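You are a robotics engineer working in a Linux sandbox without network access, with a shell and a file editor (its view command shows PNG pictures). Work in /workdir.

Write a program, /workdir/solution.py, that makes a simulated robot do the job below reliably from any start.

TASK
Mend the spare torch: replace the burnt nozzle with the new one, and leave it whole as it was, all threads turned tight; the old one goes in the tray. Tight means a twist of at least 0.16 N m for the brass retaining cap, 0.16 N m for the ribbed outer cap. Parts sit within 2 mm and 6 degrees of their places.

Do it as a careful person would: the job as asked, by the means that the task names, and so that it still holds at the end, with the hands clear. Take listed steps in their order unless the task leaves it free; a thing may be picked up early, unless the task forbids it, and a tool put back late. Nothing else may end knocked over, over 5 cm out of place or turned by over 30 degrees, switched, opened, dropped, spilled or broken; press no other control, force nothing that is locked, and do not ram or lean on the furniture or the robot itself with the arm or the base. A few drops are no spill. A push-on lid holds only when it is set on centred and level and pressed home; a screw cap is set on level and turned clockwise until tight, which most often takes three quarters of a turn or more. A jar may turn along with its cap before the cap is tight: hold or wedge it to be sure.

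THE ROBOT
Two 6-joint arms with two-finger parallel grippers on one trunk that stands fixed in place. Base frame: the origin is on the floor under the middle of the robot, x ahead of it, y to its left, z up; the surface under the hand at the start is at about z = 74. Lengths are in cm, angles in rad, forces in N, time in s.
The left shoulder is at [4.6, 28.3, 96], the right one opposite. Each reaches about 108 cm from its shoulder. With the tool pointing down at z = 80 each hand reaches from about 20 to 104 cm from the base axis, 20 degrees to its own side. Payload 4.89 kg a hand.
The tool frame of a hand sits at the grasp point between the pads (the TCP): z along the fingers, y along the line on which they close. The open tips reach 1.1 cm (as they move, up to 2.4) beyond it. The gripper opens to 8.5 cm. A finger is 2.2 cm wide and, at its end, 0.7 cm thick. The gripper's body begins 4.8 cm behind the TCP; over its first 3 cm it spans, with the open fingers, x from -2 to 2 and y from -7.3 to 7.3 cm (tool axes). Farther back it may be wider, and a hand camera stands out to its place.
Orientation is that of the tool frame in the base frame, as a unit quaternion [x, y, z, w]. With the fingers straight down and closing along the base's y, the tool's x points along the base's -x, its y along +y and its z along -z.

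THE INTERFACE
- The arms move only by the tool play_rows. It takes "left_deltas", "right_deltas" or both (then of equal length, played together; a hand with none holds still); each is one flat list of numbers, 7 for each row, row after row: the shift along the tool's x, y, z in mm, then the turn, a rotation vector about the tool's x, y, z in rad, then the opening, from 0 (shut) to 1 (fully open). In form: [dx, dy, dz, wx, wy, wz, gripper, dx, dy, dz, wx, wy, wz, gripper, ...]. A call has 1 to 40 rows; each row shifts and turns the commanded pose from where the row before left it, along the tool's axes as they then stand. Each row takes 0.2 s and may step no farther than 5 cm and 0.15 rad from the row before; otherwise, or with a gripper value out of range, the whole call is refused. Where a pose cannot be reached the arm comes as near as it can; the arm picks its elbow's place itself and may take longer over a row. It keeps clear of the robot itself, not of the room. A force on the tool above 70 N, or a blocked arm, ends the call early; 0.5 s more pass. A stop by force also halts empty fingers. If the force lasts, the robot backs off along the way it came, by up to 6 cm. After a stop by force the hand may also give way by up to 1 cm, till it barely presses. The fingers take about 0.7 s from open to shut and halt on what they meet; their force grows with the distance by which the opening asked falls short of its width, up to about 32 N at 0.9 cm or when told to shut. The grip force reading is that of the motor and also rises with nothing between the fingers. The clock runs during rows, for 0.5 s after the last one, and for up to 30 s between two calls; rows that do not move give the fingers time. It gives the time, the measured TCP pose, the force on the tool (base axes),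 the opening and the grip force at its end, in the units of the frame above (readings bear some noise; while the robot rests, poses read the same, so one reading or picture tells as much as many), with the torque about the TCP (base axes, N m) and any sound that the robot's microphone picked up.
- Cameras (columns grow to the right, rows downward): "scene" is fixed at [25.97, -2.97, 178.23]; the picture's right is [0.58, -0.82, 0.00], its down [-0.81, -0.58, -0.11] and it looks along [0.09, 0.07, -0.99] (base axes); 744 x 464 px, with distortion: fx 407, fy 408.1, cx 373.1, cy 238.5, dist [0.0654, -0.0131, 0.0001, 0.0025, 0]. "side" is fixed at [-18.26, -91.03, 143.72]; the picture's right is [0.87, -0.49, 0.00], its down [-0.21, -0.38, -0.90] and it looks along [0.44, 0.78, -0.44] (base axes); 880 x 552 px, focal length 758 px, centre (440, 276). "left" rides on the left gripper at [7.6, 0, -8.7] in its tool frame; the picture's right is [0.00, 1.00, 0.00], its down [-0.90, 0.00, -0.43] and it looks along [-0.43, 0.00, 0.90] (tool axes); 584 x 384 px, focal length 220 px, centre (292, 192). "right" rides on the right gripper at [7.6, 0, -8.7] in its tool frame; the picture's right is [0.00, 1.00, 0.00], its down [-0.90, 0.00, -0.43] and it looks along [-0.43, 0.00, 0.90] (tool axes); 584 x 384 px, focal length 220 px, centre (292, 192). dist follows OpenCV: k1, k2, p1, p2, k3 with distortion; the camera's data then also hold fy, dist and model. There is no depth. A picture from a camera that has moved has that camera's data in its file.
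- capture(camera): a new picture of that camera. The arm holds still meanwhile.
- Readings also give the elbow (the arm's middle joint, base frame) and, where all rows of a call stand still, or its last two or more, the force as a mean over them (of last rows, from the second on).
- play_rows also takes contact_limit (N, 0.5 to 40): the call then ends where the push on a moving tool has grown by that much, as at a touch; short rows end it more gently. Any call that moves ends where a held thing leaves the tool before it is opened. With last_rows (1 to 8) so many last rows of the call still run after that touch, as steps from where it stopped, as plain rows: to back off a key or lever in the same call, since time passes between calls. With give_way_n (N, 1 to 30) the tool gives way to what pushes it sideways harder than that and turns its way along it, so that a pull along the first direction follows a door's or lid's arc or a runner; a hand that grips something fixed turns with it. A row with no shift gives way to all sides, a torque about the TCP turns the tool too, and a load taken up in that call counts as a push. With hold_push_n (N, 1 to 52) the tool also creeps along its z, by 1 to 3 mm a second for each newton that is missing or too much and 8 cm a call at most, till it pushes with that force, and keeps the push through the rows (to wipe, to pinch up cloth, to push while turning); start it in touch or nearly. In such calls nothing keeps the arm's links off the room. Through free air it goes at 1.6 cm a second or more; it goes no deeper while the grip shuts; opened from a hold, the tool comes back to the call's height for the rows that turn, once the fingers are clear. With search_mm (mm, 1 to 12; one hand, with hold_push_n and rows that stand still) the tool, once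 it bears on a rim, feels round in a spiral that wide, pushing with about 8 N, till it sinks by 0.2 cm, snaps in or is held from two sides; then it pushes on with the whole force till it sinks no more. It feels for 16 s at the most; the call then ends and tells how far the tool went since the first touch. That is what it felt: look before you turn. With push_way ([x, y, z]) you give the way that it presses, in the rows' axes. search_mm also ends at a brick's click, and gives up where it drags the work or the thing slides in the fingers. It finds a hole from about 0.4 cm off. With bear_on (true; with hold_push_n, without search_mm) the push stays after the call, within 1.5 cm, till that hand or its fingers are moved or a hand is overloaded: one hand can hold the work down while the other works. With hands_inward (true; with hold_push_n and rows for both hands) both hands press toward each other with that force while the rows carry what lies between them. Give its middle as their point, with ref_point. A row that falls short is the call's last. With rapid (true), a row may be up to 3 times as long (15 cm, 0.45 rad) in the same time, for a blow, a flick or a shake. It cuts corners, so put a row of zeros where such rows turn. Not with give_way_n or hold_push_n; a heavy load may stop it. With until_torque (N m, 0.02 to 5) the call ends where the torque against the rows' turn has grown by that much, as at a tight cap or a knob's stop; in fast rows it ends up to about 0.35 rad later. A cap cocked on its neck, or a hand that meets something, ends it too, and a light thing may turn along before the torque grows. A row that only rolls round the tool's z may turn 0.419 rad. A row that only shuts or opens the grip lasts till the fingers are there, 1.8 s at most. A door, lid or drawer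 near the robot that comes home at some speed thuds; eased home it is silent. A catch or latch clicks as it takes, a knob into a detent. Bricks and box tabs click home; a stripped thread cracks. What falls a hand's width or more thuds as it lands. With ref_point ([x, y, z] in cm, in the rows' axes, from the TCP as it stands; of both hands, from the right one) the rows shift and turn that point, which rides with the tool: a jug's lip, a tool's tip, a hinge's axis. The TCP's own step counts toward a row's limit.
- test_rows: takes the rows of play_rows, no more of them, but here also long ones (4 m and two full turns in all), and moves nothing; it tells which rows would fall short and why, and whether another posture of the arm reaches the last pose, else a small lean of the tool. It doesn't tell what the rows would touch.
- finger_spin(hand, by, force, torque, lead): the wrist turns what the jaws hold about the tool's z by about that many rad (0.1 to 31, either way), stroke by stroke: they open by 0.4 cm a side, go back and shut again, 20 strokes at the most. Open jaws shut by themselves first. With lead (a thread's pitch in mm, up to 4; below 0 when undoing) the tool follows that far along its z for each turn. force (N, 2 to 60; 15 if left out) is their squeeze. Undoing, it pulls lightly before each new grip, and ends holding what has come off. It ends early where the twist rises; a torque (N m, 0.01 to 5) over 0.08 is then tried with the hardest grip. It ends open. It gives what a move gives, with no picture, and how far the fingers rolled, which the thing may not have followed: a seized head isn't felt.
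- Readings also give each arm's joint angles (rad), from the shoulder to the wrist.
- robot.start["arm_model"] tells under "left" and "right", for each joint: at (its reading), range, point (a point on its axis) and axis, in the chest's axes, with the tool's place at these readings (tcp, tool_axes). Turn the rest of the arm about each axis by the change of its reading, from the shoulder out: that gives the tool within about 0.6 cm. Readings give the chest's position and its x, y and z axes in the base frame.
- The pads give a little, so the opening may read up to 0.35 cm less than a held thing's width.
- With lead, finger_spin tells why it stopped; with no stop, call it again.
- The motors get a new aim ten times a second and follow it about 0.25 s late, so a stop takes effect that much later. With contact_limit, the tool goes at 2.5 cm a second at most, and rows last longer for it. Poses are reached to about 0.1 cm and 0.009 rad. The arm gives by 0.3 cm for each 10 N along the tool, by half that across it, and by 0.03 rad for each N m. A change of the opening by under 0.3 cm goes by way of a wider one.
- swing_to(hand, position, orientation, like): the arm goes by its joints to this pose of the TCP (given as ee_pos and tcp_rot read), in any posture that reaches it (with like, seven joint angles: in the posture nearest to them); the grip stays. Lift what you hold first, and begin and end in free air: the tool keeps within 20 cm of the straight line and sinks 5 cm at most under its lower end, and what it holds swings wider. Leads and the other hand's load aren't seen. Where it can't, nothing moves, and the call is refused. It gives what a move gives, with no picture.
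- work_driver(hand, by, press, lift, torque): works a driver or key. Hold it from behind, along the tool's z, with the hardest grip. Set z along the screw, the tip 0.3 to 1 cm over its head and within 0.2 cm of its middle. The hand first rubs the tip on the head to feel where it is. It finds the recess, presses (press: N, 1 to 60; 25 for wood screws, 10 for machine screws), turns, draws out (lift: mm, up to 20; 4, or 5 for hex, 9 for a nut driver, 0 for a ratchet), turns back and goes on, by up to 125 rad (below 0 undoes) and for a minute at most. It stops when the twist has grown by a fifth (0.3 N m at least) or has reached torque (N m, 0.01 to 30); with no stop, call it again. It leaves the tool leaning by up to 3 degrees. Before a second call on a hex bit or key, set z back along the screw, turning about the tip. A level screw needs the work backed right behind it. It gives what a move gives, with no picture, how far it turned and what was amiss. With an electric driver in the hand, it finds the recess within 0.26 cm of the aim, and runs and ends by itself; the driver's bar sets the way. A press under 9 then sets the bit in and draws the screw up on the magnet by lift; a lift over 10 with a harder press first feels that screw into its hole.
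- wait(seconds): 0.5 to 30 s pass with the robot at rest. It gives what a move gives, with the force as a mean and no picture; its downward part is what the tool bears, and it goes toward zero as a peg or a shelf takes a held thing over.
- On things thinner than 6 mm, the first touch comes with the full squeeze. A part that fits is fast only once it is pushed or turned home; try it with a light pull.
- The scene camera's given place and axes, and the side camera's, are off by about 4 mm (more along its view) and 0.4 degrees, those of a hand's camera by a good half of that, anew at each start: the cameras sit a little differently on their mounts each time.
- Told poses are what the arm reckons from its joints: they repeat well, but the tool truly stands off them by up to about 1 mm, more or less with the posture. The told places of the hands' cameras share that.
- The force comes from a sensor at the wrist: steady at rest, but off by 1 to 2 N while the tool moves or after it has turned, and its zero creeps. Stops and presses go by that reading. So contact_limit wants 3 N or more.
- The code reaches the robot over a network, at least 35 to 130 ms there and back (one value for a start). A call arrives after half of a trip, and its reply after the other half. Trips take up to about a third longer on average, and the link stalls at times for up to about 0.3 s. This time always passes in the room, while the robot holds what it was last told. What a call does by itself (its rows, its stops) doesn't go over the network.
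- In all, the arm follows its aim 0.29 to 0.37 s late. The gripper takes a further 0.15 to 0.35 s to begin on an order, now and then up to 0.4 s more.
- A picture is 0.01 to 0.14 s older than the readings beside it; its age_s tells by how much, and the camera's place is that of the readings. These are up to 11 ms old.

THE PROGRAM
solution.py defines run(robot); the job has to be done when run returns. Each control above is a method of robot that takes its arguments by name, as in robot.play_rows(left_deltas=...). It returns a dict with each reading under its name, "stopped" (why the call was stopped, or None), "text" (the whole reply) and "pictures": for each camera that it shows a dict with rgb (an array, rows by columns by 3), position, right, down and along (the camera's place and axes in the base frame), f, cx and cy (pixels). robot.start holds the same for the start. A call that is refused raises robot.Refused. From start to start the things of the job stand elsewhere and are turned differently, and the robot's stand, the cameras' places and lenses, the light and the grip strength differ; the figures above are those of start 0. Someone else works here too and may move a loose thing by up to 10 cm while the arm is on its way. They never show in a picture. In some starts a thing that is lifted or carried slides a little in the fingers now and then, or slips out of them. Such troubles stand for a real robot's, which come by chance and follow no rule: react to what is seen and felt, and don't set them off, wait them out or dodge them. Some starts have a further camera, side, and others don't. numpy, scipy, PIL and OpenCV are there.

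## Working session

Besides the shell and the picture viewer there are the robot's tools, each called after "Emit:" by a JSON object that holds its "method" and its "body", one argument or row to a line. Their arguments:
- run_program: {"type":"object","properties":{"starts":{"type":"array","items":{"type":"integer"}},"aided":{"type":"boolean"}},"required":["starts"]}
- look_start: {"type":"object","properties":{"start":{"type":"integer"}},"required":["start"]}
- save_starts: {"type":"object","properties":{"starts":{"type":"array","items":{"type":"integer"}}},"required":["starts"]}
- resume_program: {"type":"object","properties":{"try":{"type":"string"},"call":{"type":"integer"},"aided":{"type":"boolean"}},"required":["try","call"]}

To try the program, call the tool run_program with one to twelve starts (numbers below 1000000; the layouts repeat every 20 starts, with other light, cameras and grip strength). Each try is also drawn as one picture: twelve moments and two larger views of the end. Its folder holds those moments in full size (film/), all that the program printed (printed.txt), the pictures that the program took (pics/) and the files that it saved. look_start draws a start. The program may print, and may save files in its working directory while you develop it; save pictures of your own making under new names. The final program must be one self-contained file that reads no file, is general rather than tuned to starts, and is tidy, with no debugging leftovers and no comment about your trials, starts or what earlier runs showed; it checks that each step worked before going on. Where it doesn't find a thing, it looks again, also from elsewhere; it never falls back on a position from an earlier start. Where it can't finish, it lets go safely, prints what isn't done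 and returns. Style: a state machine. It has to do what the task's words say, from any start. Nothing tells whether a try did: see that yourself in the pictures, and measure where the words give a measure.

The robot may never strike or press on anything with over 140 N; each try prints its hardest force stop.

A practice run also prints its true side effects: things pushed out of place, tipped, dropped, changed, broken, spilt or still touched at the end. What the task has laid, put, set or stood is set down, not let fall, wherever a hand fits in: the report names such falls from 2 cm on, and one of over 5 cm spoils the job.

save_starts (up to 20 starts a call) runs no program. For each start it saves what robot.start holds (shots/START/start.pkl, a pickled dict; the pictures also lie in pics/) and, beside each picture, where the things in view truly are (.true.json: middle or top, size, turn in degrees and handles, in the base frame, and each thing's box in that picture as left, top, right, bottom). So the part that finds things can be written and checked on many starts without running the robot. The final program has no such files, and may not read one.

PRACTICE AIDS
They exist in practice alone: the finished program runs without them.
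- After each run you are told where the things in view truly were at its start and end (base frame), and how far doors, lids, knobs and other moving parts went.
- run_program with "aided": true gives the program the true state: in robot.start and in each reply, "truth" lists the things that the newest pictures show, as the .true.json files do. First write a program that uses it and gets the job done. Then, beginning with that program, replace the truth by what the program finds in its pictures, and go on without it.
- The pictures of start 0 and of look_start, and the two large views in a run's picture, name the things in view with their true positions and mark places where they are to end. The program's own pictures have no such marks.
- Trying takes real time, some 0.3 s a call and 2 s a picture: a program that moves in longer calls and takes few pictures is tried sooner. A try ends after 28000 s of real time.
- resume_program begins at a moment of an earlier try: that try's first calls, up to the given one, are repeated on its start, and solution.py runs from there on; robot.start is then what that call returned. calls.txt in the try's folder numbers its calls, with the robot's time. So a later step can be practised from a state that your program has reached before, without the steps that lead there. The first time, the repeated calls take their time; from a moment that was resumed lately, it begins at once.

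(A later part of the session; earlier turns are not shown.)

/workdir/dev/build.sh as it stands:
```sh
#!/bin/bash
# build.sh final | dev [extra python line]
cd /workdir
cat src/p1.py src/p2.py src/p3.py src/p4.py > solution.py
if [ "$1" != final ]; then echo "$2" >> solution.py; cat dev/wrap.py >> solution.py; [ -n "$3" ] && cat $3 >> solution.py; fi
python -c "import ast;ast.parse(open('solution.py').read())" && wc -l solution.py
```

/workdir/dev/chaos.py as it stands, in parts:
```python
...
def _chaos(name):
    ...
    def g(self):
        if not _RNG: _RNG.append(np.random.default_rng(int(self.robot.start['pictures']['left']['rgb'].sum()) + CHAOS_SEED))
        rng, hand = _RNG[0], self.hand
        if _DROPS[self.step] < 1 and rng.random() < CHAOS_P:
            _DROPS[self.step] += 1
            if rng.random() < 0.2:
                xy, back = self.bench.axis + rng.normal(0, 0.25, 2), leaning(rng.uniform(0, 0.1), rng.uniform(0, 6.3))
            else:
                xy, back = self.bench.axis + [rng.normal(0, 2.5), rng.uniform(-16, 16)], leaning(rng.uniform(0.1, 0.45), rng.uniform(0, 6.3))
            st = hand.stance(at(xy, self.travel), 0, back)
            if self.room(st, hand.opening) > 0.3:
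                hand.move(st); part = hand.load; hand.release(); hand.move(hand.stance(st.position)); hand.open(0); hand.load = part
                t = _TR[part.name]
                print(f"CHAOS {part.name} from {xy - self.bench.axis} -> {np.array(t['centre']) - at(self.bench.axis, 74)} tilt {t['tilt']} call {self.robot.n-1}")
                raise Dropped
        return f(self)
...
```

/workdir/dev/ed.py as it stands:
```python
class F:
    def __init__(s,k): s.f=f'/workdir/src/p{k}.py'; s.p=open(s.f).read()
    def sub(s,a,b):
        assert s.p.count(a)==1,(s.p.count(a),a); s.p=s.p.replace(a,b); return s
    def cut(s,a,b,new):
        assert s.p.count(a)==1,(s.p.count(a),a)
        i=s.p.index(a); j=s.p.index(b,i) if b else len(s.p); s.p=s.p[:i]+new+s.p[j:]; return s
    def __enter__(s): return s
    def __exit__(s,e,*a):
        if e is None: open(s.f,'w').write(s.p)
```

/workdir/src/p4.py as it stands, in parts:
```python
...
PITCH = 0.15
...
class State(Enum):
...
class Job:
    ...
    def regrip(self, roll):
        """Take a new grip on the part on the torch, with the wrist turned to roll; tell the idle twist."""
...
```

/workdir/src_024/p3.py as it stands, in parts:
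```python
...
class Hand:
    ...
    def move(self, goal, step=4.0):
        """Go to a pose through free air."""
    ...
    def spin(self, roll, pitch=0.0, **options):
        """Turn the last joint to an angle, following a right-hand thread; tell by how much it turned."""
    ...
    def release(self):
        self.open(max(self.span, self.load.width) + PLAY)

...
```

```bash
cd /workdir && cat > dev/e10.py <<'E'
import sys; sys.path.insert(0,'/workdir/dev')
from ed import F
with F(4) as f:
    f.sub('''            hand.move(seat)
            hand.release()
            self.wound = max(self.wound, 0)
            return State.TAKE_OFF
''','''            hand.move(seat)
            self.wound = max(self.wound, 0)
            if part.threaded:  # a cap that binds at the start of its thread is run in a little before it is undone
                self.regrip(0)
                self.wound -= hand.spin(-1.0, PITCH, until_torque=0.2)
            hand.release()
            return State.TAKE_OFF
''')
E
python dev/e10.py; sed 's/rng.random() < CHAOS_P/self.part.threaded/; s/if rng.random() < 0.2:/if True:/' dev/chaos.py > dev/chaos5.py; dev/build.sh dev "CHAOS_SEED=3" dev/chaos5.py
```

```text
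1615 solution.py
```

Emit:
{"method": "run_program", "body": {
  "starts": [310,319,303],
  "aided": true
}}

```text
start 310: the program ran to its end; ended at 974 s after 665 calls; force stops 0; side effects: none; picture: runs/034_start310/film.png
truly, at the start (base frame, cm): new nozzle middle [48.3, 5.1, 75.6], turned 155.0 degrees; torch shield middle [48.0, -5.0, 86.9], turned -90.0 degrees; ribbed outer cap middle [48.0, -5.0, 83.9], turned -90.0 degrees; tip tray top [43.8, -29.6, 74.4], turned -74.0 degrees; nozzle peg board middle [44.5, 14.3, 75.0], turned -103.0 degrees; torch leaflet middle [70.6, -4.5, 87.3], turned -83.0 degrees; tray middle [43.8, -29.6, 75.4], turned -74.0 degrees; black rest button middle [62.4, -53.8, 76.3], turned -90.0 degrees; spare torch head middle [48.0, -5.0, 79.6], turned -90.0 degrees; brass locating pin middle [62.4, -59.2, 77.0], turned -90.0 degrees; blue heel post middle [67.8, -53.8, 76.7], turned -90.0 degrees; black rest button middle [67.8, -59.2, 76.3], turned -90.0 degrees; black rest button middle [62.4, -64.6, 76.3], turned -90.0 degrees; brass locating pin middle [67.8, -64.6, 77.0], turned -90.0 degrees; post rack middle [70.5, -59.2, 74.9], turned -90.0 degrees; blue heel post middle [73.2, -59.2, 76.7], turned -90.0 degrees
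truly, at the end (base frame, cm): new nozzle middle [48.0, -5.0, 85.8], turned -167.0 degrees; torch shield middle [48.0, -5.0, 86.9], turned -88.0 degrees; ribbed outer cap middle [48.0, -5.0, 84.3], turned -169.0 degrees; burnt nozzle middle [44.0, -29.6, 76.0], turned -103.0 degrees; tip tray top [43.8, -29.6, 74.4], turned -74.0 degrees; nozzle peg board middle [44.5, 14.3, 75.0], turned -103.0 degrees; spare torch head middle [48.0, -5.0, 79.6], turned -88.0 degrees; torch leaflet middle [70.6, -4.5, 87.3], turned -83.0 degrees

start 319: the program ran to its end; ended at 1142 s after 699 calls; force stops 0; side effects: none; picture: runs/034_start319/film.png
truly, at the start (base frame, cm): new nozzle middle [42.2, 19.0, 75.6], turned 70.0 degrees; torch shield middle [38.0, -10.0, 86.9], turned -90.0 degrees; ribbed outer cap middle [38.0, -10.0, 83.9], turned -90.0 degrees; tip tray top [34.6, -28.7, 74.4], turned -61.0 degrees; red guide post middle [68.6, -58.8, 78.3], turned -90.0 degrees; blue heel post middle [57.8, -58.8, 76.7], turned -90.0 degrees; black rest button middle [52.4, -58.8, 76.3], turned -90.0 degrees; black rest button middle [57.8, -64.2, 76.3], turned -90.0 degrees; blue heel post middle [63.2, -64.2, 76.7], turned -90.0 degrees; torch leaflet middle [58.1, -18.4, 87.3], turned -91.0 degrees; brass locating pin middle [52.4, -64.2, 77.0], turned -90.0 degrees; post rack middle [60.5, -64.2, 74.9], turned -90.0 degrees; red guide post middle [68.6, -69.6, 78.3], turned -90.0 degrees; brass locating pin middle [57.8, -69.6, 77.0], turned -90.0 degrees; blue heel post middle [63.2, -69.6, 76.7], turned -90.0 degrees; black rest button middle [52.4, -69.6, 76.3], turned -90.0 degrees
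truly, at the end (base frame, cm): new nozzle middle [38.0, -9.9, 85.8], turned 41.0 degrees; torch shield middle [38.0, -9.9, 86.9], turned -87.0 degrees; ribbed outer cap middle [38.0, -10.0, 83.9], turned -45.0 degrees; burnt nozzle middle [34.7, -28.7, 76.0], turned -104.0 degrees; tip tray top [34.6, -28.7, 74.4], turned -61.0 degrees; tray middle [34.6, -28.7, 75.4], turned -61.0 degrees; black rest button middle [52.4, -58.8, 76.3], turned -90.0 degrees; torch leaflet middle [58.1, -18.4, 87.3], turned -91.0 degrees; spare torch head middle [38.0, -10.0, 79.6], turned -87.0 degrees; brass locating pin middle [52.4, -64.2, 77.0], turned -90.0 degrees; blue heel post middle [57.8, -58.8, 76.7], turned -90.0 degrees; black rest button middle [57.8, -64.2, 76.3], turned -90.0 degrees; black rest button middle [52.4, -69.6, 76.3], turned -90.0 degrees; post rack middle [60.5, -64.2, 74.9], turned -90.0 degrees; brass locating pin middle [57.8, -69.6, 77.0], turned -90.0 degrees

start 303: the program ran to its end; ended at 1020 s after 646 calls; force stops 0; side effects: none; picture: runs/034_start303/film.png
truly, at the start (base frame, cm): new nozzle middle [40.4, 21.7, 75.0], turned -62.0 degrees; torch shield middle [38.0, 5.0, 86.9], turned -90.0 degrees; ribbed outer cap middle [38.0, 5.0, 83.9], turned -90.0 degrees; tip tray top [36.5, -18.2, 74.4], turned -85.0 degrees; torch leaflet middle [64.0, -0.8, 87.3], turned -85.0 degrees; nozzle peg board middle [41.9, 30.1, 75.0], turned -105.0 degrees; tray middle [36.5, -18.2, 75.4], turned -85.0 degrees; spare torch head middle [38.0, 5.0, 79.6], turned -90.0 degrees
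truly, at the end (base frame, cm): new nozzle middle [38.1, 5.2, 85.8], turned -23.0 degrees; torch shield middle [38.1, 5.1, 86.9], turned -86.0 degrees; ribbed outer cap middle [38.2, 5.2, 83.9], turned -35.0 degrees; burnt nozzle middle [36.6, -18.3, 76.0], turned -107.0 degrees; tip tray top [36.5, -18.2, 74.4], turned -85.0 degrees; tray middle [36.5, -18.2, 75.4], turned -85.0 degrees; black rest button middle [52.4, -43.8, 76.3], turned -90.0 degrees; brass locating pin middle [52.4, -49.2, 77.0], turned -90.0 degrees; blue heel post middle [57.8, -43.8, 76.7], turned -90.0 degrees; black rest button middle [52.4, -54.6, 76.3], turned -90.0 degrees; black rest button middle [57.8, -49.2, 76.3], turned -90.0 degrees; post rack middle [60.5, -49.2, 74.9], turned -90.0 degrees; spare torch head middle [38.2, 5.2, 79.6], turned -83.0 degrees; brass locating pin middle [57.8, -54.6, 77.0], turned -90.0 degrees; blue heel post middle [63.2, -49.2, 76.7], turned -90.0 degrees; red guide post middle [68.6, -43.8, 78.3], turned -90.0 degrees
```

```bash
cd /workdir && for f in runs/034_*/printed.txt; do awk -v r=$(echo $f | cut -d/ -f2) '/^== probe_torch \[(brass|ribbed)/{on=1; n=0; s=""; p=$3; next} on&&/^== take_off/{n++; s=s" /"; next} on&&/unt.: 0.[72]/{match($0,/q7 [-0-9.]+/); s=s" "substr($0,RSTART+3,RLENGTH-3)} on&&/^== /{if(n) print r,p,n,s; on=0}' $f; grep -h "took\|^Stopped\|has its\|CRASH" $f; done
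```

```text
034_start303 [ribbed 1  /
034_start303 [brass 2  / -1.00 / 2.80
034_start303 [brass 2  / -1.38 -0.99 / 2.80
034_start303 [ribbed 2  / -2.39 -0.99 / 2.80
The brass retaining cap took 2.98 turns and a twist of 0.27 N m.
The ribbed outer cap took 2.98 turns and a twist of 0.26 N m.
The torch has its new nozzle and is closed tight; the burnt nozzle is in the tray.
034_start310 [ribbed 1  /
034_start310 [brass 1  /
034_start310 [brass 2  / -1.00 / 2.80
034_start310 [brass 2  / -1.62 -1.00 / 2.80
The brass retaining cap took 2.98 turns and a twist of 0.26 N m.
Stopped: the ribbed outer cap is not to be seen.
034_start319 [ribbed 1  /
034_start319 [brass 2  / -0.99 / 2.80
034_start319 [brass 2  / -0.57 -0.99 / 2.80
034_start319 [ribbed 2  / -2.48 -0.99 / 2.81
The brass retaining cap took 3.00 turns and a twist of 0.25 N m.
The ribbed outer cap took 3.00 turns and a twist of 0.25 N m.
The torch has its new nozzle and is closed tight; the burnt nozzle is in the tray.
```

```bash
cd /workdir; ls; ls runs | tail -8; cat runs/034_start310/printed.txt | tail -60; wc -l src/*.py; cat dev/build.sh
```

```text
dev
pics
runs
shots
solution.py
src
src_024
start0
032_start1007
033_start310
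033_start317
033_start318
033_start319
034_start303
034_start310
034_start319
        .617 pic 95
    find_slab tray n=3 None False
    find_slab peg board n=3 None False
        .619 t922.5 n8  p[35.77 48.25 91.96] b[-0.  0.] q7 -0.01 op 8.52 F[ 1.5  0.9 -0.4] Mz 0.01 part [48.  -5.  84.3] t0  
        .620 pic 96
        .622 t924.3 n5  p[35.34 62.41 91.98] b[ 0. -0.] q7 0.00 op 8.52 F[-0.2  0.4 -0.2] Mz -0.01 part [48.  -5.  84.3] t0  
        .623 pic 97
        .624 t926.5 n7  p[49.51 44.68 91.99] b[-0.  0.] q7 0.01 op 8.52 F[ 1.8  1.3 -0.2] Mz 0.03 part [48.  -5.  84.3] t0  
        .625 pic 98
    find_slab tray n=3 None False
    find_slab peg board n=3 None False
== find [ribbed outer cap] t=926.5 call 625
        .627 t932.3 n22  p[ 34.49 -35.32 105.84] b[-0. -0.] q7 0.01 op 8.52 F[ 5.8  2.2 -0.5] Mz 0.09 part [48.  -5.  84.3] t0  
        .628 pic 99
        .630 t934.1 n4  p[ 44.68 -30.79 105.91] b[ 0.01 -0.  ] q7 -0.01 op 8.52 F[ 5.4  1.4 -0.2] Mz 0.09 part [48.  -5.  84.3] t0  
        .631 pic 100
        .632 t938.3 n17  p[ 57.51  31.88 105.74] b[-0.    0.01] q7 -0.01 op 8.52 F[ 2.9  0.7 -0.4] Mz 0.04 part [48.  -5.  84.3] t0  
        .633 pic 101
        .634 t940.1 n5  p[ 42.7   32.   105.82] b[-0. -0.] q7 0.01 op 8.52 F[ 2.   1.4 -0.5] Mz 0.03 part [48.  -5.  84.3] t0  
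        .635 pic 102
    find_slab torch n=4 [48.17 -4.68 76.36  0.03] 0.73
    find_slab tray n=4 [ 43.97 -29.62  76.76   0.28] 1.0
    find_slab peg board n=4 [44.66 14.2  74.46  2.92] 0.98
        .636 t943.6 n10  p[45.5   2.49 91.9 ] b[-0.   -0.01] q7 0.00 op 8.52 F[ 5.3  1.2 -0.8] Mz 0.09 part [48.  -5.  84.3] t0  
        .637 pic 103
        .638 t945.5 n5  p[58.48  6.62 91.96] b[0. 0.] q7 -0.01 op 8.52 F[ 4.3  0.9 -0.5] Mz 0.05 part [48.  -5.  84.3] t0  
        .639 pic 104
        .640 t947.7 n7  p[ 47.87 -10.97  91.96] b[-0. -0.] q7 0.01 op 8.52 F[ 5.8  1.3 -0.4] Mz 0.08 part [48.  -5.  84.3] t0  
        .641 pic 105
    find_slab tray n=3 [ 43.99 -30.05  76.76   0.27] 0.6
    find_slab peg board n=3 [44.64 14.21 74.46  2.92] 0.98
        .643 t951.2 n11  p[26.92 21.14 91.84] b[-0.  0.] q7 -0.00 op 8.52 F[ 4.2  1.5 -0.3] Mz 0.05 part [48.  -5.  84.3] t0  
        .644 pic 106
        .646 t953.1 n5  p[38.6  29.5  92.03] b[-0. -0.] q7 0.00 op 8.52 F[ 2.7  0.9 -0.3] Mz 0.03 part [48.  -5.  84.3] t0  
        .647 pic 107
        .649 t955.4 n7  p[31.68  7.8  91.91] b[-0.  0.] q7 -0.00 op 8.52 F[4.9 1.  0.1] Mz 0.07 part [48.  -5.  84.3] t0  
        .650 pic 108
    find_slab tray n=3 None False
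    find_slab peg board n=3 [44.68 14.27 74.46  2.93] 1.0
        .651 t959.3 n14  p[61.68 49.3  91.97] b[ 0.01 -0.01] q7 -0.00 op 8.52 F[ 1.5  0.7 -1.2] Mz 0.03 part [48.  -5.  84.3] t0  
        .652 pic 109
        .653 t961.2 n5  p[66.31 61.86 91.89] b[-0. -0.] q7 0.00 op 8.52 F[ 1.3  0.5 -0.3] Mz 0.02 part [48.  -5.  84.3] t0  
        .654 pic 110
        .655 t963.4 n7  p[73.74 42.8  92.07] b[-0. -0.] q7 0.01 op 8.52 F[ 2.1  2.  -0.1] Mz 0.03 part [48.  -5.  84.3] t0  
        .656 pic 111
    find_slab tray n=3 None False
    find_slab peg board n=3 None False
        .658 t967.5 n13  p[28.79 27.24 91.88] b[0. 0.] q7 -0.01 op 8.52 F[ 3.1  1.2 -1. ] Mz 0.04 part [48.  -5.  84.3] t0  
        .659 pic 112
        .661 t969.4 n5  p[36.07 38.27 92.02] b[-0. -0.] q7 0.00 op 8.52 F[1.9 0.6 0.4] Mz 0.04 part [48.  -5.  84.3] t0  
        .662 pic 113
        .663 t971.6 n7  p[34.31 14.87 91.92] b[-0. -0.] q7 -0.00 op 8.52 F[ 4.7  1.3 -0.4] Mz 0.05 part [48.  -5.  84.3] t0  
        .664 pic 114
    find_slab tray n=3 None False
    find_slab peg board n=3 [44.71 14.27 74.46  2.92] 1.0
Stopped: the ribbed outer cap is not to be seen.
Not done: fit the ribbed outer cap to the torch
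        .665 t973.5 n4  p[34.33 14.88 98.01] b[-0.  0.] q7 -0.00 op 8.52 F[ 5.1  1.2 -0.1] Mz 0.05 part [48.  -5.  84.3] t0  
END {'new nozzle': ([48.0, -5.0, 85.8], 0), 'torch shield': ([48.0, -5.0, 86.9], 0), 'ribbed outer cap': ([48.0, -5.0, 84.3], 0), 'burnt nozzle': ([44.0, -29.6, 76.0], 0), 'brass retaining cap': ([48.0, -5.0, 84.1], 0), 'swirl ring': ([48.0, -5.0, 84.1], 0)}
                                                                                                                                                                                                                                                                                                                                                                                                                                                                                                                                                                                                                                                                                                                                                                                                                                                                                                                                                                                                                                                                                                                                                                                                                                                                                                                                                                                                                                                                                                                                                                                                                                                                                                                                                                                                                                                                                                                                                                                                                                                                                               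                                                                                                                                                                                                                                                                                                                                                                                                                                                                                                                                                                                                                                                                                                                                                                                                                                                                                                                                                                                                                         
  439 src/p1.py
  142 src/p2.py
  216 src/p3.py
  708 src/p4.py
 1505 total
#!/bin/bash
# build.sh final | dev [extra python line]
cd /workdir
cat src/p1.py src/p2.py src/p3.py src/p4.py > solution.py
if [ "$1" != final ]; then echo "$2" >> solution.py; cat dev/wrap.py >> solution.py; [ -n "$3" ] && cat $3 >> solution.py; fi
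python -c "import ast;ast.parse(open('solution.py').read())" && wc -l solution.py
```

```bash
cd /workdir; cat src/p4.py
```

```text
# ---------------------------------------------------------------- the job

PITCH = 0.15
THREAD_ANGLE = 6 * np.pi
THREAD_DEPTH = PITCH * THREAD_ANGLE / (2 * np.pi)
OVERRUN = 1.2  # how far at least a cap is turned on past the end of its thread
TWIST_AIM, TWIST_ENOUGH = 0.26, 0.23  # N m, well over the 0.16 asked for
TWIST_JAM = 0.7  # N m, short of what would turn the whole torch
TRAVEL, OVERVIEW = 20.0, 32.0  # heights of the TCP over the table
HOVER = 5.5  # how far short of a grip the last look is taken
RIGHTING = 0.52  # the tilt from which a part that is let go settles upright
AMPLE = 1.5  # room around the hand beyond which more is of no use
FIRST_LOOK = (33.0, 8.0)
RIGHT_HAND_REST = np.array([50.0, -45.0, 135.0])


class State(Enum):
    SURVEY = auto()
    MEASURE_TORCH = auto()
    NEXT_STEP = auto()
    TAKE_OFF = auto()
    PUT_ASIDE = auto()
    PUT_IN_TRAY = auto()
    CHECK_CORE = auto()
    FIND = auto()
    STAND_UP = auto()
    PICK_UP = auto()
    PUT_ON = auto()
    SETTLE = auto()
    TIGHTEN = auto()
    RECOVER = auto()
    PROBE_TORCH = auto()
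    DONE = auto()


class Goal(Enum):
    BENCH = "stand the {} on the bench"
    TRAY = "leave the {} in the tray"
    TORCH = "fit the {} to the torch"


# The part, where it is to go, and the state that begins the step.
# If all is well, the ring's step and the last one only check.
STEPS = (
    (NOZZLE, Goal.BENCH, State.FIND),
    (OUTER, Goal.BENCH, State.TAKE_OFF),
    (SHIELD, Goal.BENCH, State.TAKE_OFF),
    (BRASS, Goal.BENCH, State.TAKE_OFF),
    (BURNT, Goal.TRAY, State.TAKE_OFF),
    (RING, Goal.TORCH, State.CHECK_CORE),
    (NOZZLE, Goal.TORCH, State.FIND),
    (BRASS, Goal.TORCH, State.FIND),
    (SHIELD, Goal.TORCH, State.FIND),
    (OUTER, Goal.TORCH, State.FIND),
    (BURNT, Goal.TRAY, State.FIND),
)
LOOK_ALIKE = {NOZZLE: SHIELD, SHIELD: NOZZLE, BURNT: NOZZLE}


@dataclass
class Turnover:
    """A way to take a part up and tip it."""
    merit: float
    span: float
    opening: float
    grip: Stance
    tipped: Stance  # the tool with the part tipped and resting on the bench, both fingers at one height
    end: Pose


class Job:
    """The state machine: each state is the method of that name, and returns the next state."""

    def __init__(self, robot):
        self.robot, self.hand, self.bench = robot, Hand(robot), Bench()
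        self.mount, self.wood = np.zeros(6), None
        self.step, self.part, self.goal = -1, None, None
        self.visits = Counter()  # of each state, in this step
        self.wound = 0.0  # how far the cap of this step is screwed on
        self.lost_at, self.misses, self.maybe_on_torch = None, 0, False
        self.tried = []  # poses of the tool that are not to be used again

    def run(self):
        state = State.SURVEY
        while state is not State.DONE:
            self.visits[state] += 1
            if self.visits[state] > (16 if state is State.FIND else 8):
                raise GiveUp(f"no headway in {state.name}")
            try:
                state = getattr(self, state.name.lower())()
            except Dropped:
                print(f"The {self.part.name} is not in the fingers as it should be.")
                state = State.RECOVER
            except Blocked as reason:
                print(f"A move failed: {reason}")
                if self.part is None:
                    raise GiveUp("the arm cannot get to the torch") from None
                state = State.RECOVER
        self.stand_clear()

    # ---- looking

    @property
    def travel(self):
        return self.bench.table + TRAVEL

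    def room(self, stance, *openings):
        gap = self.bench.room(self.hand.balls(stance, openings), self.part) if self.bench.slabs else AMPLE
        return min(gap, self.hand.leeway(stance), AMPLE)

    def fly(self, goal):
        """Go to a pose high over the bench: straight if there is room, else upright along the bench's near side."""
        hand = self.hand
        hand.rise(self.travel - 2)
        routes = [[hand.now, goal]]
        for lane in (np.inf, 44.0, 34.0):
            bounds = (lane, np.inf, np.inf)
            turnings = [hand.stance(np.minimum(end.position, bounds), hand.roll_of(end)) for end in routes[0]]
            routes.append([hand.now, *turnings, goal])

        def room(route):
            stances = [stance for a, b in zip(route, route[1:]) for stance in hand.way(a, b, 12)]
            return min(1.0, *(self.room(stance, hand.opening) for stance in stances))

        for stance in max(routes, key=room)[1:]:
            hand.move(stance)

    def see(self, past_torch=True):
        picture = self.robot.capture(camera="left")["pictures"]["left"]
        view = View(picture, self.hand.opening, self.mount, self.wood)
        if past_torch:
            view.hide(self.bench.column())
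        if self.hand.load:
            now = self.hand.now
            view.hide(np.vstack(surface(self.hand.load, Pose(now.position + now.axes @ self.hand.offset, now.back))))
        return view

    def look_from(self, place, height, past_torch=True):
        """A picture with the camera over a place, or as near to that as there is room."""
        hand, z = self.hand, self.bench.table + height
        wanted = at(place, z)
        for _ in range(3):
            wanted = at(place, z) - CAMERA_OFFSET * hand.stance(wanted).axes[:, 0]
        for shift in sorted(product(range(-24, 25, 2), range(-24, 25, 2), [0]), key=np.linalg.norm):
            stance = hand.stance(wanted + shift)
            if self.room(stance, hand.opening) > 1.2 and (hand.leeway(stance) > 10 or hand.can_reach(stance)):
                break
        else:
            raise Blocked("there is no room to look")
        self.fly(stance)
        return self.see(past_torch)

    def overview(self, spread):
        """Pictures from high up, all round the torch."""
        corners = ((-13, -spread), (2, -spread), (2, spread), (-13, spread))
        views = [self.look_from(self.bench.axis + corner, OVERVIEW) for corner in corners]
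        for slab in (BASE, TRAY, BOARD):
            self.bench.locate(views, slab)
        return views

    def sight(self, slab):
        """Measure a slab's place from straight above, following it if it has been moved."""
        for attempt in range(5):
            before = self.bench.slabs[slab]
            view = self.look_from(before, TRAVEL + (3 if attempt > 2 else 0), past_torch=slab is not BASE)
            if not self.bench.locate([view], slab):
                self.overview(16 + 4 * attempt)
            elif apart(before, self.bench.slabs[slab]) < 1.0:
                return
        raise GiveUp(f"the {slab.name} is not to be seen")

    def inspect(self, guess):
        """The pose of the part if three close pictures show it near a guess, else None."""
        bench, part = self.bench, self.part
        outward = -self.hand.stance(guess).axes[:, 0]
        aside = np.cross(UP, outward)
        views = [self.look_from(guess - back * outward + side * aside, TRAVEL - 2)
                 for back, side in ((10, 0), (1, 9), (1, -9))]
        for slab in (TRAY, BOARD):
            bench.locate(views, slab)
        for middle in islice(bench.sightings(views, part, guess), 3):
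            if apart(middle, guess) < 5:
                pose = fit_part(views, part, middle, bench.levels)
                rival = fit_part(views, LOOK_ALIKE[part], middle, bench.levels).match if part in LOOK_ALIKE else 0
                if pose.match > max(0.55, rival):
                    return pose
        return None

    def look_again(self, pose, past_torch=True):
        """The part's pose from a look between the open fingers, or None if it is seen not to be as expected."""
        view = self.see(past_torch)
        for other, place in self.bench.parts.items():
            if other is not self.part and view.scale(place.middle) > view.scale(pose.middle):
                view.hide(np.vstack(surface(other, place)))
        if not view.shows(view.project(pose.middle)):
            return pose
        seen = refine([view], self.part, pose, 2, (0.35, 0.3, 0.25, 0.25))
        return seen if seen.match > 0.6 * pose.match and apart(seen.middle, pose.middle) < 0.45 else None

    def sees_ring(self):
        """Whether a look from over the torch shows the swirl ring's pale wall, and not brass, right above its seat."""
        view = self.see(past_torch=False)
        foot = at(self.bench.axis, self.bench.table + RING.seat)
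        facing = RING.radius * unit(at(view.origin - foot, 0))
        wall = np.array([[foot + turn(angle * UP) @ facing + height * UP for angle in np.linspace(-0.5, 0.5, 5)]
                         for height in (0.35, 0.5, 0.65)])
        return view.read("pale", view.project(wall)).mean() > 0.5

    # ---- touching

    def go_over(self, stance, opening=None):
        self.hand.rise(self.travel - 2)
        if opening is not None:
            self.hand.open(opening)
        self.fly(stance.at_height(self.travel))

    def feel_tip(self, expected, margin):
        """The height of the torch's tip, felt with shut fingers."""
        hand = self.hand
        stance = hand.stance(at(self.bench.axis, expected + finger_reach(0)), hand.roll)
        hand.rise(stance.position[2] + margin + 1.5)
        hand.move(stance.shifted((margin + 1.5) * UP))
        hand.open(0)
        if not hand.feel(stance.shifted(margin * UP), 0.4):
            hand.feel(stance.shifted(-margin * UP), 0.1, 3.0)
        tip = hand.now.position[2] - finger_reach(0)
        hand.rise(self.travel - 2)
        return tip

    def hover(self, grip, opening):
        """Stop short of a grip on the bench for a last look; tell the part's pose, or None if it is gone."""
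        stance = grip.backed(HOVER)
        self.go_over(stance, opening)
        self.hand.move(stance, 3.0)
        pose = self.look_again(self.bench.parts[self.part])
        if pose is None:
            self.tried.append(grip)
        return pose

    def take(self, grip, pose, span=None):
        """Go on to the grip and lift the part; tell False if the fingers meet something first."""
        hand = self.hand
        before = hand.now
        if hand.feel(grip, 0.4, 5.0) and not hand.now.resembles(grip, 0.4, 0.1):
            self.tried.append(grip)
            hand.move(before)
            return False
        hand.grasp(self.part, pose.middle, span)
        del self.bench.parts[self.part]
        hand.rise(self.travel)
        return True

    def set_down(self, stance):
        """Lower the held part until it stands, let go and rise."""
        hand = self.hand
        hand.move(stance.shifted(3.5 * UP), 3.0)
        if not hand.feel(stance.shifted(0.7 * UP), 0.45):
            hand.feel(stance.shifted(-0.65 * UP))
        hand.release()
        hand.rise(stance.position[2] + HOVER)

    def on_torch(self):
        """The middle of the part as it sits on the torch; a cap stands higher the less it is screwed on."""
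        loose = np.clip(1 - self.wound / THREAD_ANGLE, 0, 1) * self.part.threaded
        return self.bench.seated(self.part, THREAD_DEPTH * loose)

    def straddle(self, roll, opening, lift=0.0):
        """Bring the open fingers down around the part on the torch; tell whether they got there."""
        hand, part = self.hand, self.part
        self.sight(BASE)
        stance = hand.gripping(part, self.on_torch() + lift * UP, roll)
        self.go_over(hand.stance(stance.position), opening)
        hand.spin(roll)
        hand.move(stance.shifted((part.height + 1) * UP))
        return not hand.feel(stance, 0.45, 6.0)

    def feels_part(self):
        """Whether half-shut fingers feel the part on the torch; that also centres it."""
        hand, part = self.hand, self.part
        self.straddle(np.pi / 2, FULL_OPENING, 0.1)
        for roll in (np.pi / 2, 0):
            hand.spin(roll)
            hand.open(part.width - 0.65)
            there = hand.opening > part.width - 0.38
            hand.open(part.width + 2 * PLAY)
            if not there:
                return False
        return True

    def regrip(self, roll):
        """Take a new grip on the part on the torch, with the wrist turned to roll; tell the idle twist."""
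        hand, part = self.hand, self.part
        hand.open(part.width + PLAY)
        hand.spin(roll)
        stance = hand.gripping(part, self.on_torch(), roll)
        if apart(stance.position, hand.now.position) > 0.08 or abs(stance.position[2] - hand.now.position[2]) > 0.15:
            hand.feel(stance, 0.4, 8.0)
        idle = hand.twist
        hand.grasp(part, self.on_torch())
        return idle

    def let_go(self):
        """Lower the held part straight down until it rests on something."""
        self.hand.feel(self.hand.now.at_height(self.bench.table), 0.4)
        self.hand.release()

    def stand_clear(self):
        self.hand.rise(self.travel + 4)
        self.hand.open(FULL_OPENING)

    # ---- planning odd grips

    def turnovers(self, pose, ways, tilt, cost=0.0, banks=(0, 0.3, -0.3, 0.6, -0.6)):
        """Ways to tip the part to a tilt, with the fingers closing across one of the headings."""
        bench, part = self.bench, self.part
        pinch = min(part.collar - 0.15, part.height / 2) - part.height / 2
        waist = pose.middle + pinch * pose.axis
        for way, side, lean in product(ways, (1, -1), np.arange(-4, 8) * 0.15):
            level, back = heading(way + np.pi / 2), leaning(lean, way)
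            end_lean = abs(pose.tilt - tilt - lean)
            deepest = min(1.3, *((rest_height(part, t) + pinch * np.cos(t) - 0.17 - 1.1 * np.sin(a)) / np.cos(a)
                                 for t, a in ((pose.tilt, abs(lean)), (tilt, end_lean))))
            breadth = (np.vstack(surface(part, pose)) - waist) @ level
            span = np.ptp(breadth)
            if end_lean > 1.15 or deepest < 0.25 or span > FULL_OPENING - PLAY:
                continue
            axes = np.column_stack([np.cross(back, side * level), side * level, -back])
            tipping, options = turn((tilt - pose.tilt) * level), []
            lowering = (bench.table + rest_height(part, tilt) - pose.middle[2]) * UP
            for bank, depth, play in product(banks, (deepest, min(deepest, 0.35)), (PLAY, PLAY / 2)):
                even = Stance(waist + (breadth.max() - span / 2) * level + (finger_reach(span) - depth) * back, axes)
                tipped = even.turned(tipping, pose.middle).shifted(lowering)
                if bench.room_beneath(self.hand.balls(tipped, [span])) < 0.6:
                    continue
                grip = even.turned(turn(bank * pose.axis), waist)
                room = min(self.room(grip, span, span + play), self.room(grip.backed(HOVER), span + play))
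                merit = (room + 4 * min(room, 0.3) + 2 * min(depth, 0.6) + 1.2 * play - abs(bank)
                         - 0.3 * (lean ** 2 + end_lean ** 2) - cost)
                if room > -0.4:
                    end = Pose(pose.middle + lowering, tipping @ pose.axis)
< truncated lines 343-394 >
...:
            view = self.look_from(np.add(FIRST_LOOK, shift), OVERVIEW + 2, past_torch=False)
            if self.bench.locate([view], BASE):
                self.wood = view.wood
                break
        else:
            raise GiveUp("the torch is not to be seen")
        views = self.overview(16)
        if TRAY not in self.bench.slabs:
            views += self.overview(32)
        if TRAY not in self.bench.slabs:
            raise GiveUp("the tray is not to be seen")
        self.bench.map_out(views)
        for middle in islice(self.bench.sightings(views, NOZZLE, self.bench.axis), 1):
            self.bench.parts[NOZZLE] = Pose(middle, UP)
        return State.MEASURE_TORCH

    def measure_torch(self):
        """Find the torch's axis and height, and with them how the camera sits on its mount."""
        hand, bench = self.hand, self.bench
        self.sight(BASE)
        before, sightings = bench.slabs[BASE], []
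        tip = at(bench.axis, bench.table + TORCH_HEIGHT)

        def sight_bore(stances, slack):
            for stance in stances:
                if abs(hand.roll_of(stance) - hand.roll) > 0.5:
                    hand.spin(hand.roll_of(stance))
                hand.move(stance, 2.5)
                view = self.see(past_torch=False)
                pixel = find_bore(view, tip, 1.5)
                if pixel is not None:
                    sightings.append((view, pixel))
            return fit_mount(sightings, tip, slack)

        backs = [leaning(0.3, way) for way in (np.pi / 2, 0, -np.pi / 2)]
        tip, self.mount, _ = sight_bore([hand.stance(at(tip + 15 * back, tip[2] + 3.5), 0, back) for back in backs]
                                        + [hand.stance(tip + 10 * UP)], 0.7)
        if len(sightings) < 3:
            return State.MEASURE_TORCH
        bench.eccentricity = tip[:2] - before[:2]
        tip[2] = self.feel_tip(tip[2], 1.0)
        bench.table = tip[2] - TORCH_HEIGHT
        hand.open(FULL_OPENING)
        tip, self.mount, _ = fit_mount(sightings, tip, 0.03)
        tip, self.mount, error = sight_bore([hand.stance(tip - UP, roll) for roll in (0, 1.4, -1.4, -ROLL_LIMIT)]
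                                            + [hand.stance(tip + 9 * UP, -ROLL_LIMIT)], 0.03)
        hand.spin(0)
        self.sight(BASE)
        bench.eccentricity = tip[:2] - bench.slabs[BASE][:2]
        if len(sightings) < 7 or error > 0.6 or np.linalg.norm(bench.eccentricity) > 0.3:
            bench.eccentricity, self.mount = np.zeros(2), np.zeros(6)
            return State.MEASURE_TORCH
        return State.NEXT_STEP

    def next_step(self):
        self.step += 1
        if self.step == len(STEPS):
            return State.DONE
        self.part, self.goal, state = STEPS[self.step]
        self.wound = THREAD_ANGLE if state is State.TAKE_OFF else 0.0
        self.lost_at, self.misses, self.maybe_on_torch = self.bench.axis, 0, False
        self.visits.clear()
        return state

    def take_off(self):
        """Unscrew the part if it is a cap, try with a light pull whether it is free, and lift it off the torch."""
        hand, part = self.hand, self.part
        screwed = part.threaded and self.wound > -OVERRUN
        attempt = self.visits[State.TAKE_OFF] - 1
        side = (0, 1.6, 0.8, -0.8)[attempt % 4]
        if not self.straddle(-ROLL_LIMIT if screwed else side, part.width + PLAY):
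            return State.PROBE_TORCH
        while screwed:  # strokes of nearly a full turn leave no side load, even if the grip is a little off centre
            self.regrip(-ROLL_LIMIT)
            self.wound -= hand.spin(ROLL_LIMIT, PITCH, until_torque=TWIST_JAM)
            screwed = self.wound > -OVERRUN and not hand.stopped
        if not hand.load:
            self.regrip(side)
        seat = hand.now
        if hand.feel(seat.shifted(UP), 0.15, 8.0):
            hand.move(seat)
            self.wound = max(self.wound, 0)
            if part.threaded:  # a cap that binds at the start of its thread is run in a little before it is undone
                self.regrip(0)
                self.wound -= hand.spin(-1.0, PITCH, until_torque=0.2)
            hand.release()
            return State.TAKE_OFF
        if part.shape is NOZZLE_SHAPE:  # the swirl ring may cling to it, so look while it can still be set back
            hand.move(seat.shifted(1.6 * UP), 0.3)
            if attempt < 5 and not self.sees_ring():
                print(f"The swirl ring is not seen on its seat; setting the {part.name} back.")
                hand.feel(seat)
                hand.release()
                return State.TAKE_OFF
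        clear = hand.carrying(self.bench.seated(part, part.under - part.seat + 0.3), hand.roll)
        hand.move(clear, 1.0)
        hand.rise(self.travel)
        hand.spin(0)
        return State.PUT_IN_TRAY if self.goal is Goal.TRAY else State.PUT_ASIDE

    def put_aside(self):
        """Stand the held part on a free place of the bench."""
        hand, bench, part = self.hand, self.bench, self.part
        hand.rise(self.travel)
        for spot in islice(bench.spots(part, hand.pivot), 10):
            pose = Pose(at(spot, bench.table + part.height / 2), UP)
            stance = hand.carrying(pose.middle)
            if self.room(stance, part.width + PLAY) < 1 or not hand.can_reach(stance.at_height(self.travel), stance):
                continue
            self.go_over(stance)
            view = self.see()
            if not bench.is_bare(view, spot):
                bench.clutter.append(spot)
                for slab in (TRAY, BOARD):
                    bench.locate([view], slab)
                return State.PUT_ASIDE
            self.set_down(stance)
            bench.parts[part] = pose
            return State.NEXT_STEP if self.goal is Goal.BENCH and self.look_again(pose) else State.FIND
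        raise GiveUp("there is no free place on the bench")

    def put_in_tray(self):
        """Set the held part down on the tray's floor."""
        hand, bench = self.hand, self.bench
        self.sight(TRAY)
        floor = at(bench.slabs[TRAY], bench.table + TRAY.floor + self.part.height / 2)
        stances = [hand.carrying(floor + shift, roll) for shift in ((0, 0, 0), (2, 0, 0), (0, 2, 0), (0, -2, 0))
                   for roll in (0, -0.8, 0.8, -1.6, 1.6)]
        for stance in sorted(stances, key=lambda stance: -self.room(stance, self.part.width + PLAY)):
            if hand.can_reach(stance.at_height(self.travel), stance):
                self.go_over(stance)
                self.set_down(stance)
                bench.parts[self.part] = Pose(at(stance.position, floor[2]), UP)
                return State.FIND
        raise GiveUp("the tray is out of reach")

    def check_core(self):
        """Make sure that the electrode and the swirl ring are on the torch before the new nozzle hides them."""
        self.sight(BASE)
        stance = self.hand.gripping(RING, self.on_torch()).backed(HOVER)
        self.go_over(stance, RING.width + PLAY)
        self.hand.move(stance)
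        seen = self.sees_ring()
        expected = self.bench.table + ELECTRODE_HEIGHT
        if self.feel_tip(expected, 0.8) < expected - 0.55:
            if self.visits[State.CHECK_CORE] > 1:
                raise GiveUp("the electrode has left the torch and has to be put back")
            return State.CHECK_CORE
        if seen or self.feels_part():
            return State.NEXT_STEP
        print("The swirl ring is not on the torch.")
        return State.FIND

    def find(self):
        """Look for the part where it was last, then over ever more of the bench."""
        bench, part = self.bench, self.part
        self.hand.rise(self.travel - 2)
        self.hand.open(FULL_OPENING)
        last = bench.parts.pop(part, None)
        if last:
            self.lost_at, guesses = last.middle, [last.middle]
        else:
            views = self.overview(16 + 10 * self.misses)
            bench.map_out(views)
            sightings = bench.sightings(views, part, self.lost_at)
            guesses = list(islice(filter(self.hand.is_near, sightings), 2 + self.misses))
        pose = next(filter(None, map(self.inspect, guesses)), None)
        if pose is None:
            if not last and self.maybe_on_torch:
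                return State.PROBE_TORCH
            self.misses += not last
            if self.misses > 2:
                raise GiveUp(f"the {part.name} is not to be seen")
            return State.FIND
        bench.parts[part], self.misses, self.maybe_on_torch = pose, 0, False
        if self.goal is Goal.TRAY and bench.in_tray(pose):
            return State.NEXT_STEP
        if pose.tilt > UPRIGHT:
            return State.STAND_UP
        return State.NEXT_STEP if self.goal is Goal.BENCH else State.PICK_UP

    def stand_up(self):
        """Grip a part that lies, leans or stands awkwardly with a slanted hand, and stand it on a free place."""
        hand, pose = self.hand, self.bench.parts[self.part]
        turnover, release, end = self.plan_turnover(pose)
        if self.hover(turnover.grip, turnover.opening) is None or not self.take(turnover.grip, pose, turnover.span):
            return State.FIND
        self.go_over(release)
        self.set_down(release)
        self.bench.parts[self.part] = end
        hand.rise(self.travel)
        hand.move(hand.stance(hand.now.position))
        return State.FIND

    def pick_up(self):
        """Grip the upright part from above."""
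        hand, part = self.hand, self.part
        pose = self.bench.parts[part]
        rooms = {roll: self.room(hand.gripping(part, pose.middle, roll), part.width, part.width + PLAY)
                 for roll in np.arange(-13, 14) * 0.2}
        for roll in sorted(rooms, key=lambda roll: 0.05 * abs(roll) - rooms[roll]):
            grip = hand.gripping(part, pose.middle, roll)
            if rooms[roll] > -0.1 and self.is_untried(grip) and hand.can_reach(grip.at_height(self.travel), grip):
                break
        else:
            return State.STAND_UP
        pose = self.hover(grip, part.width + PLAY)
        if pose is None or not self.take(hand.gripping(part, pose.middle, roll), pose):
            return State.FIND
        return State.PUT_IN_TRAY if self.goal is Goal.TRAY else State.PUT_ON

    def put_on(self):
        """Lower the held part over the torch until it rests."""
        hand, part = self.hand, self.part
        self.wound = 0.0
        self.sight(BASE)
        rest = hand.carrying(self.on_torch())
        entry = part.under - part.seat
        self.go_over(rest)
        hand.move(rest.shifted((entry + 1.5) * UP))
        if not hand.feel(rest.shifted(0.9 * UP), 0.3):
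            hand.feel(rest.shifted(-0.45 * UP), 0.1, 3.5)
        short = hand.now.position[2] - rest.position[2]
        if short > min(0.6 * entry, 1.8):
            return State.PUT_ASIDE
        hand.release()
        if part is RING:
            return State.CHECK_CORE
        return State.TIGHTEN if part.threaded else State.SETTLE

    def settle(self):
        """Check by eye and by the height of its tip that the part sits; if not, centre it from two sides."""
        hand, bench, part = self.hand, self.bench, self.part
        hand.rise(hand.gripping(part, bench.seated(part)).position[2] + HOVER)
        centred = self.look_again(Pose(bench.seated(part), UP), past_torch=False)
        expected = bench.seated(part)[2] + part.height / 2
        excess = self.feel_tip(expected, 0.5) - expected
        if centred and abs(excess) < 0.15:
            return State.NEXT_STEP
        if excess < -0.3:
            raise Dropped
        if self.visits[State.SETTLE] % 3 == 0:
            return State.TAKE_OFF
        self.straddle(np.pi / 2, part.width + 2 * PLAY, 0.1)
        for _ in range(2):
            hand.grasp(part, bench.seated(part))
            hand.spin(hand.roll - 0.4)
            hand.release()
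            hand.spin(hand.roll - 1.2)
        return State.SETTLE

    def tighten(self):
        """Screw the cap on in strokes, the last stretch in small steps that watch the twist."""
        hand, part = self.hand, self.part
        twist = 0.0
        while twist < TWIST_ENOUGH and self.wound < 1.5 * THREAD_ANGLE:
            loose = THREAD_ANGLE - 0.8 - self.wound
            quick = loose > 0.3 and twist < 0.1
            idle = self.regrip(ROLL_LIMIT if quick or hand.roll < 1.4 - ROLL_LIMIT else hand.roll)
            if quick:
                self.wound -= hand.spin(max(hand.roll - loose, -ROLL_LIMIT), PITCH, until_torque=0.2)
            else:
                for _ in range(10):
                    self.wound -= hand.spin(hand.roll - (0.13 if hand.twist - idle < 0.05 else 0.06), PITCH)
                    if hand.twist - idle > TWIST_AIM:
                        break
            loaded = hand.twist
            hand.release()
            twist = loaded - hand.twist
        print(f"The {part.name} took {self.wound / (2 * np.pi):.2f} turns and a twist of {twist:.2f} N m.")
        if twist < TWIST_ENOUGH or self.wound < THREAD_ANGLE - np.pi:
            return State.TAKE_OFF
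        hand.rise(self.travel)
        return State.NEXT_STEP

    def recover(self):
        """After a slip, a missed grip or a failed move: keep what is still held, else look for the part."""
        hand, bench = self.hand, self.bench
        position = hand.now.position
        over_torch = apart(position, bench.axis) < 1.5
        aloft = not over_torch or position[2] > bench.table + self.part.under + 3
        if hand.load and aloft and hand.still_holds():
            return State.PUT_ASIDE
        hand.open(self.part.width + PLAY)
        self.lost_at, self.maybe_on_torch = position, apart(position, bench.axis) < 20
        hand.rise(self.travel)
        return State.PROBE_TORCH if over_torch else State.FIND

    def probe_torch(self):
        """Feel whether a part that has gone astray is on the torch."""
        self.maybe_on_torch = False
        return State.TAKE_OFF if self.feels_part() else State.FIND

    def give_up(self, reason):
        """Put down what is held, get clear and say what is left to do."""
        print(f"Stopped: {reason}.")
        for part, goal, _ in STEPS[max(self.step, 0):-1] or STEPS[self.step:]:
            if part is not RING or self.part is RING:
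                print("Not done:", goal.value.format(part.name))
        for action in (self.put_aside, self.let_go, self.stand_clear):
            try:
                if self.hand.load or action == self.stand_clear:
                    action()
            except (GiveUp, Dropped, Blocked, self.robot.Refused) as trouble:
                print(f"Could not {action.__name__.replace('_', ' ')}: {trouble!r}")


def run(robot):
    job = Job(robot)
    try:
        job.run()
        print("The torch has its new nozzle and is closed tight; the burnt nozzle is in the tray.")
    except (GiveUp, Blocked, robot.Refused) as reason:
        job.give_up(reason)
```

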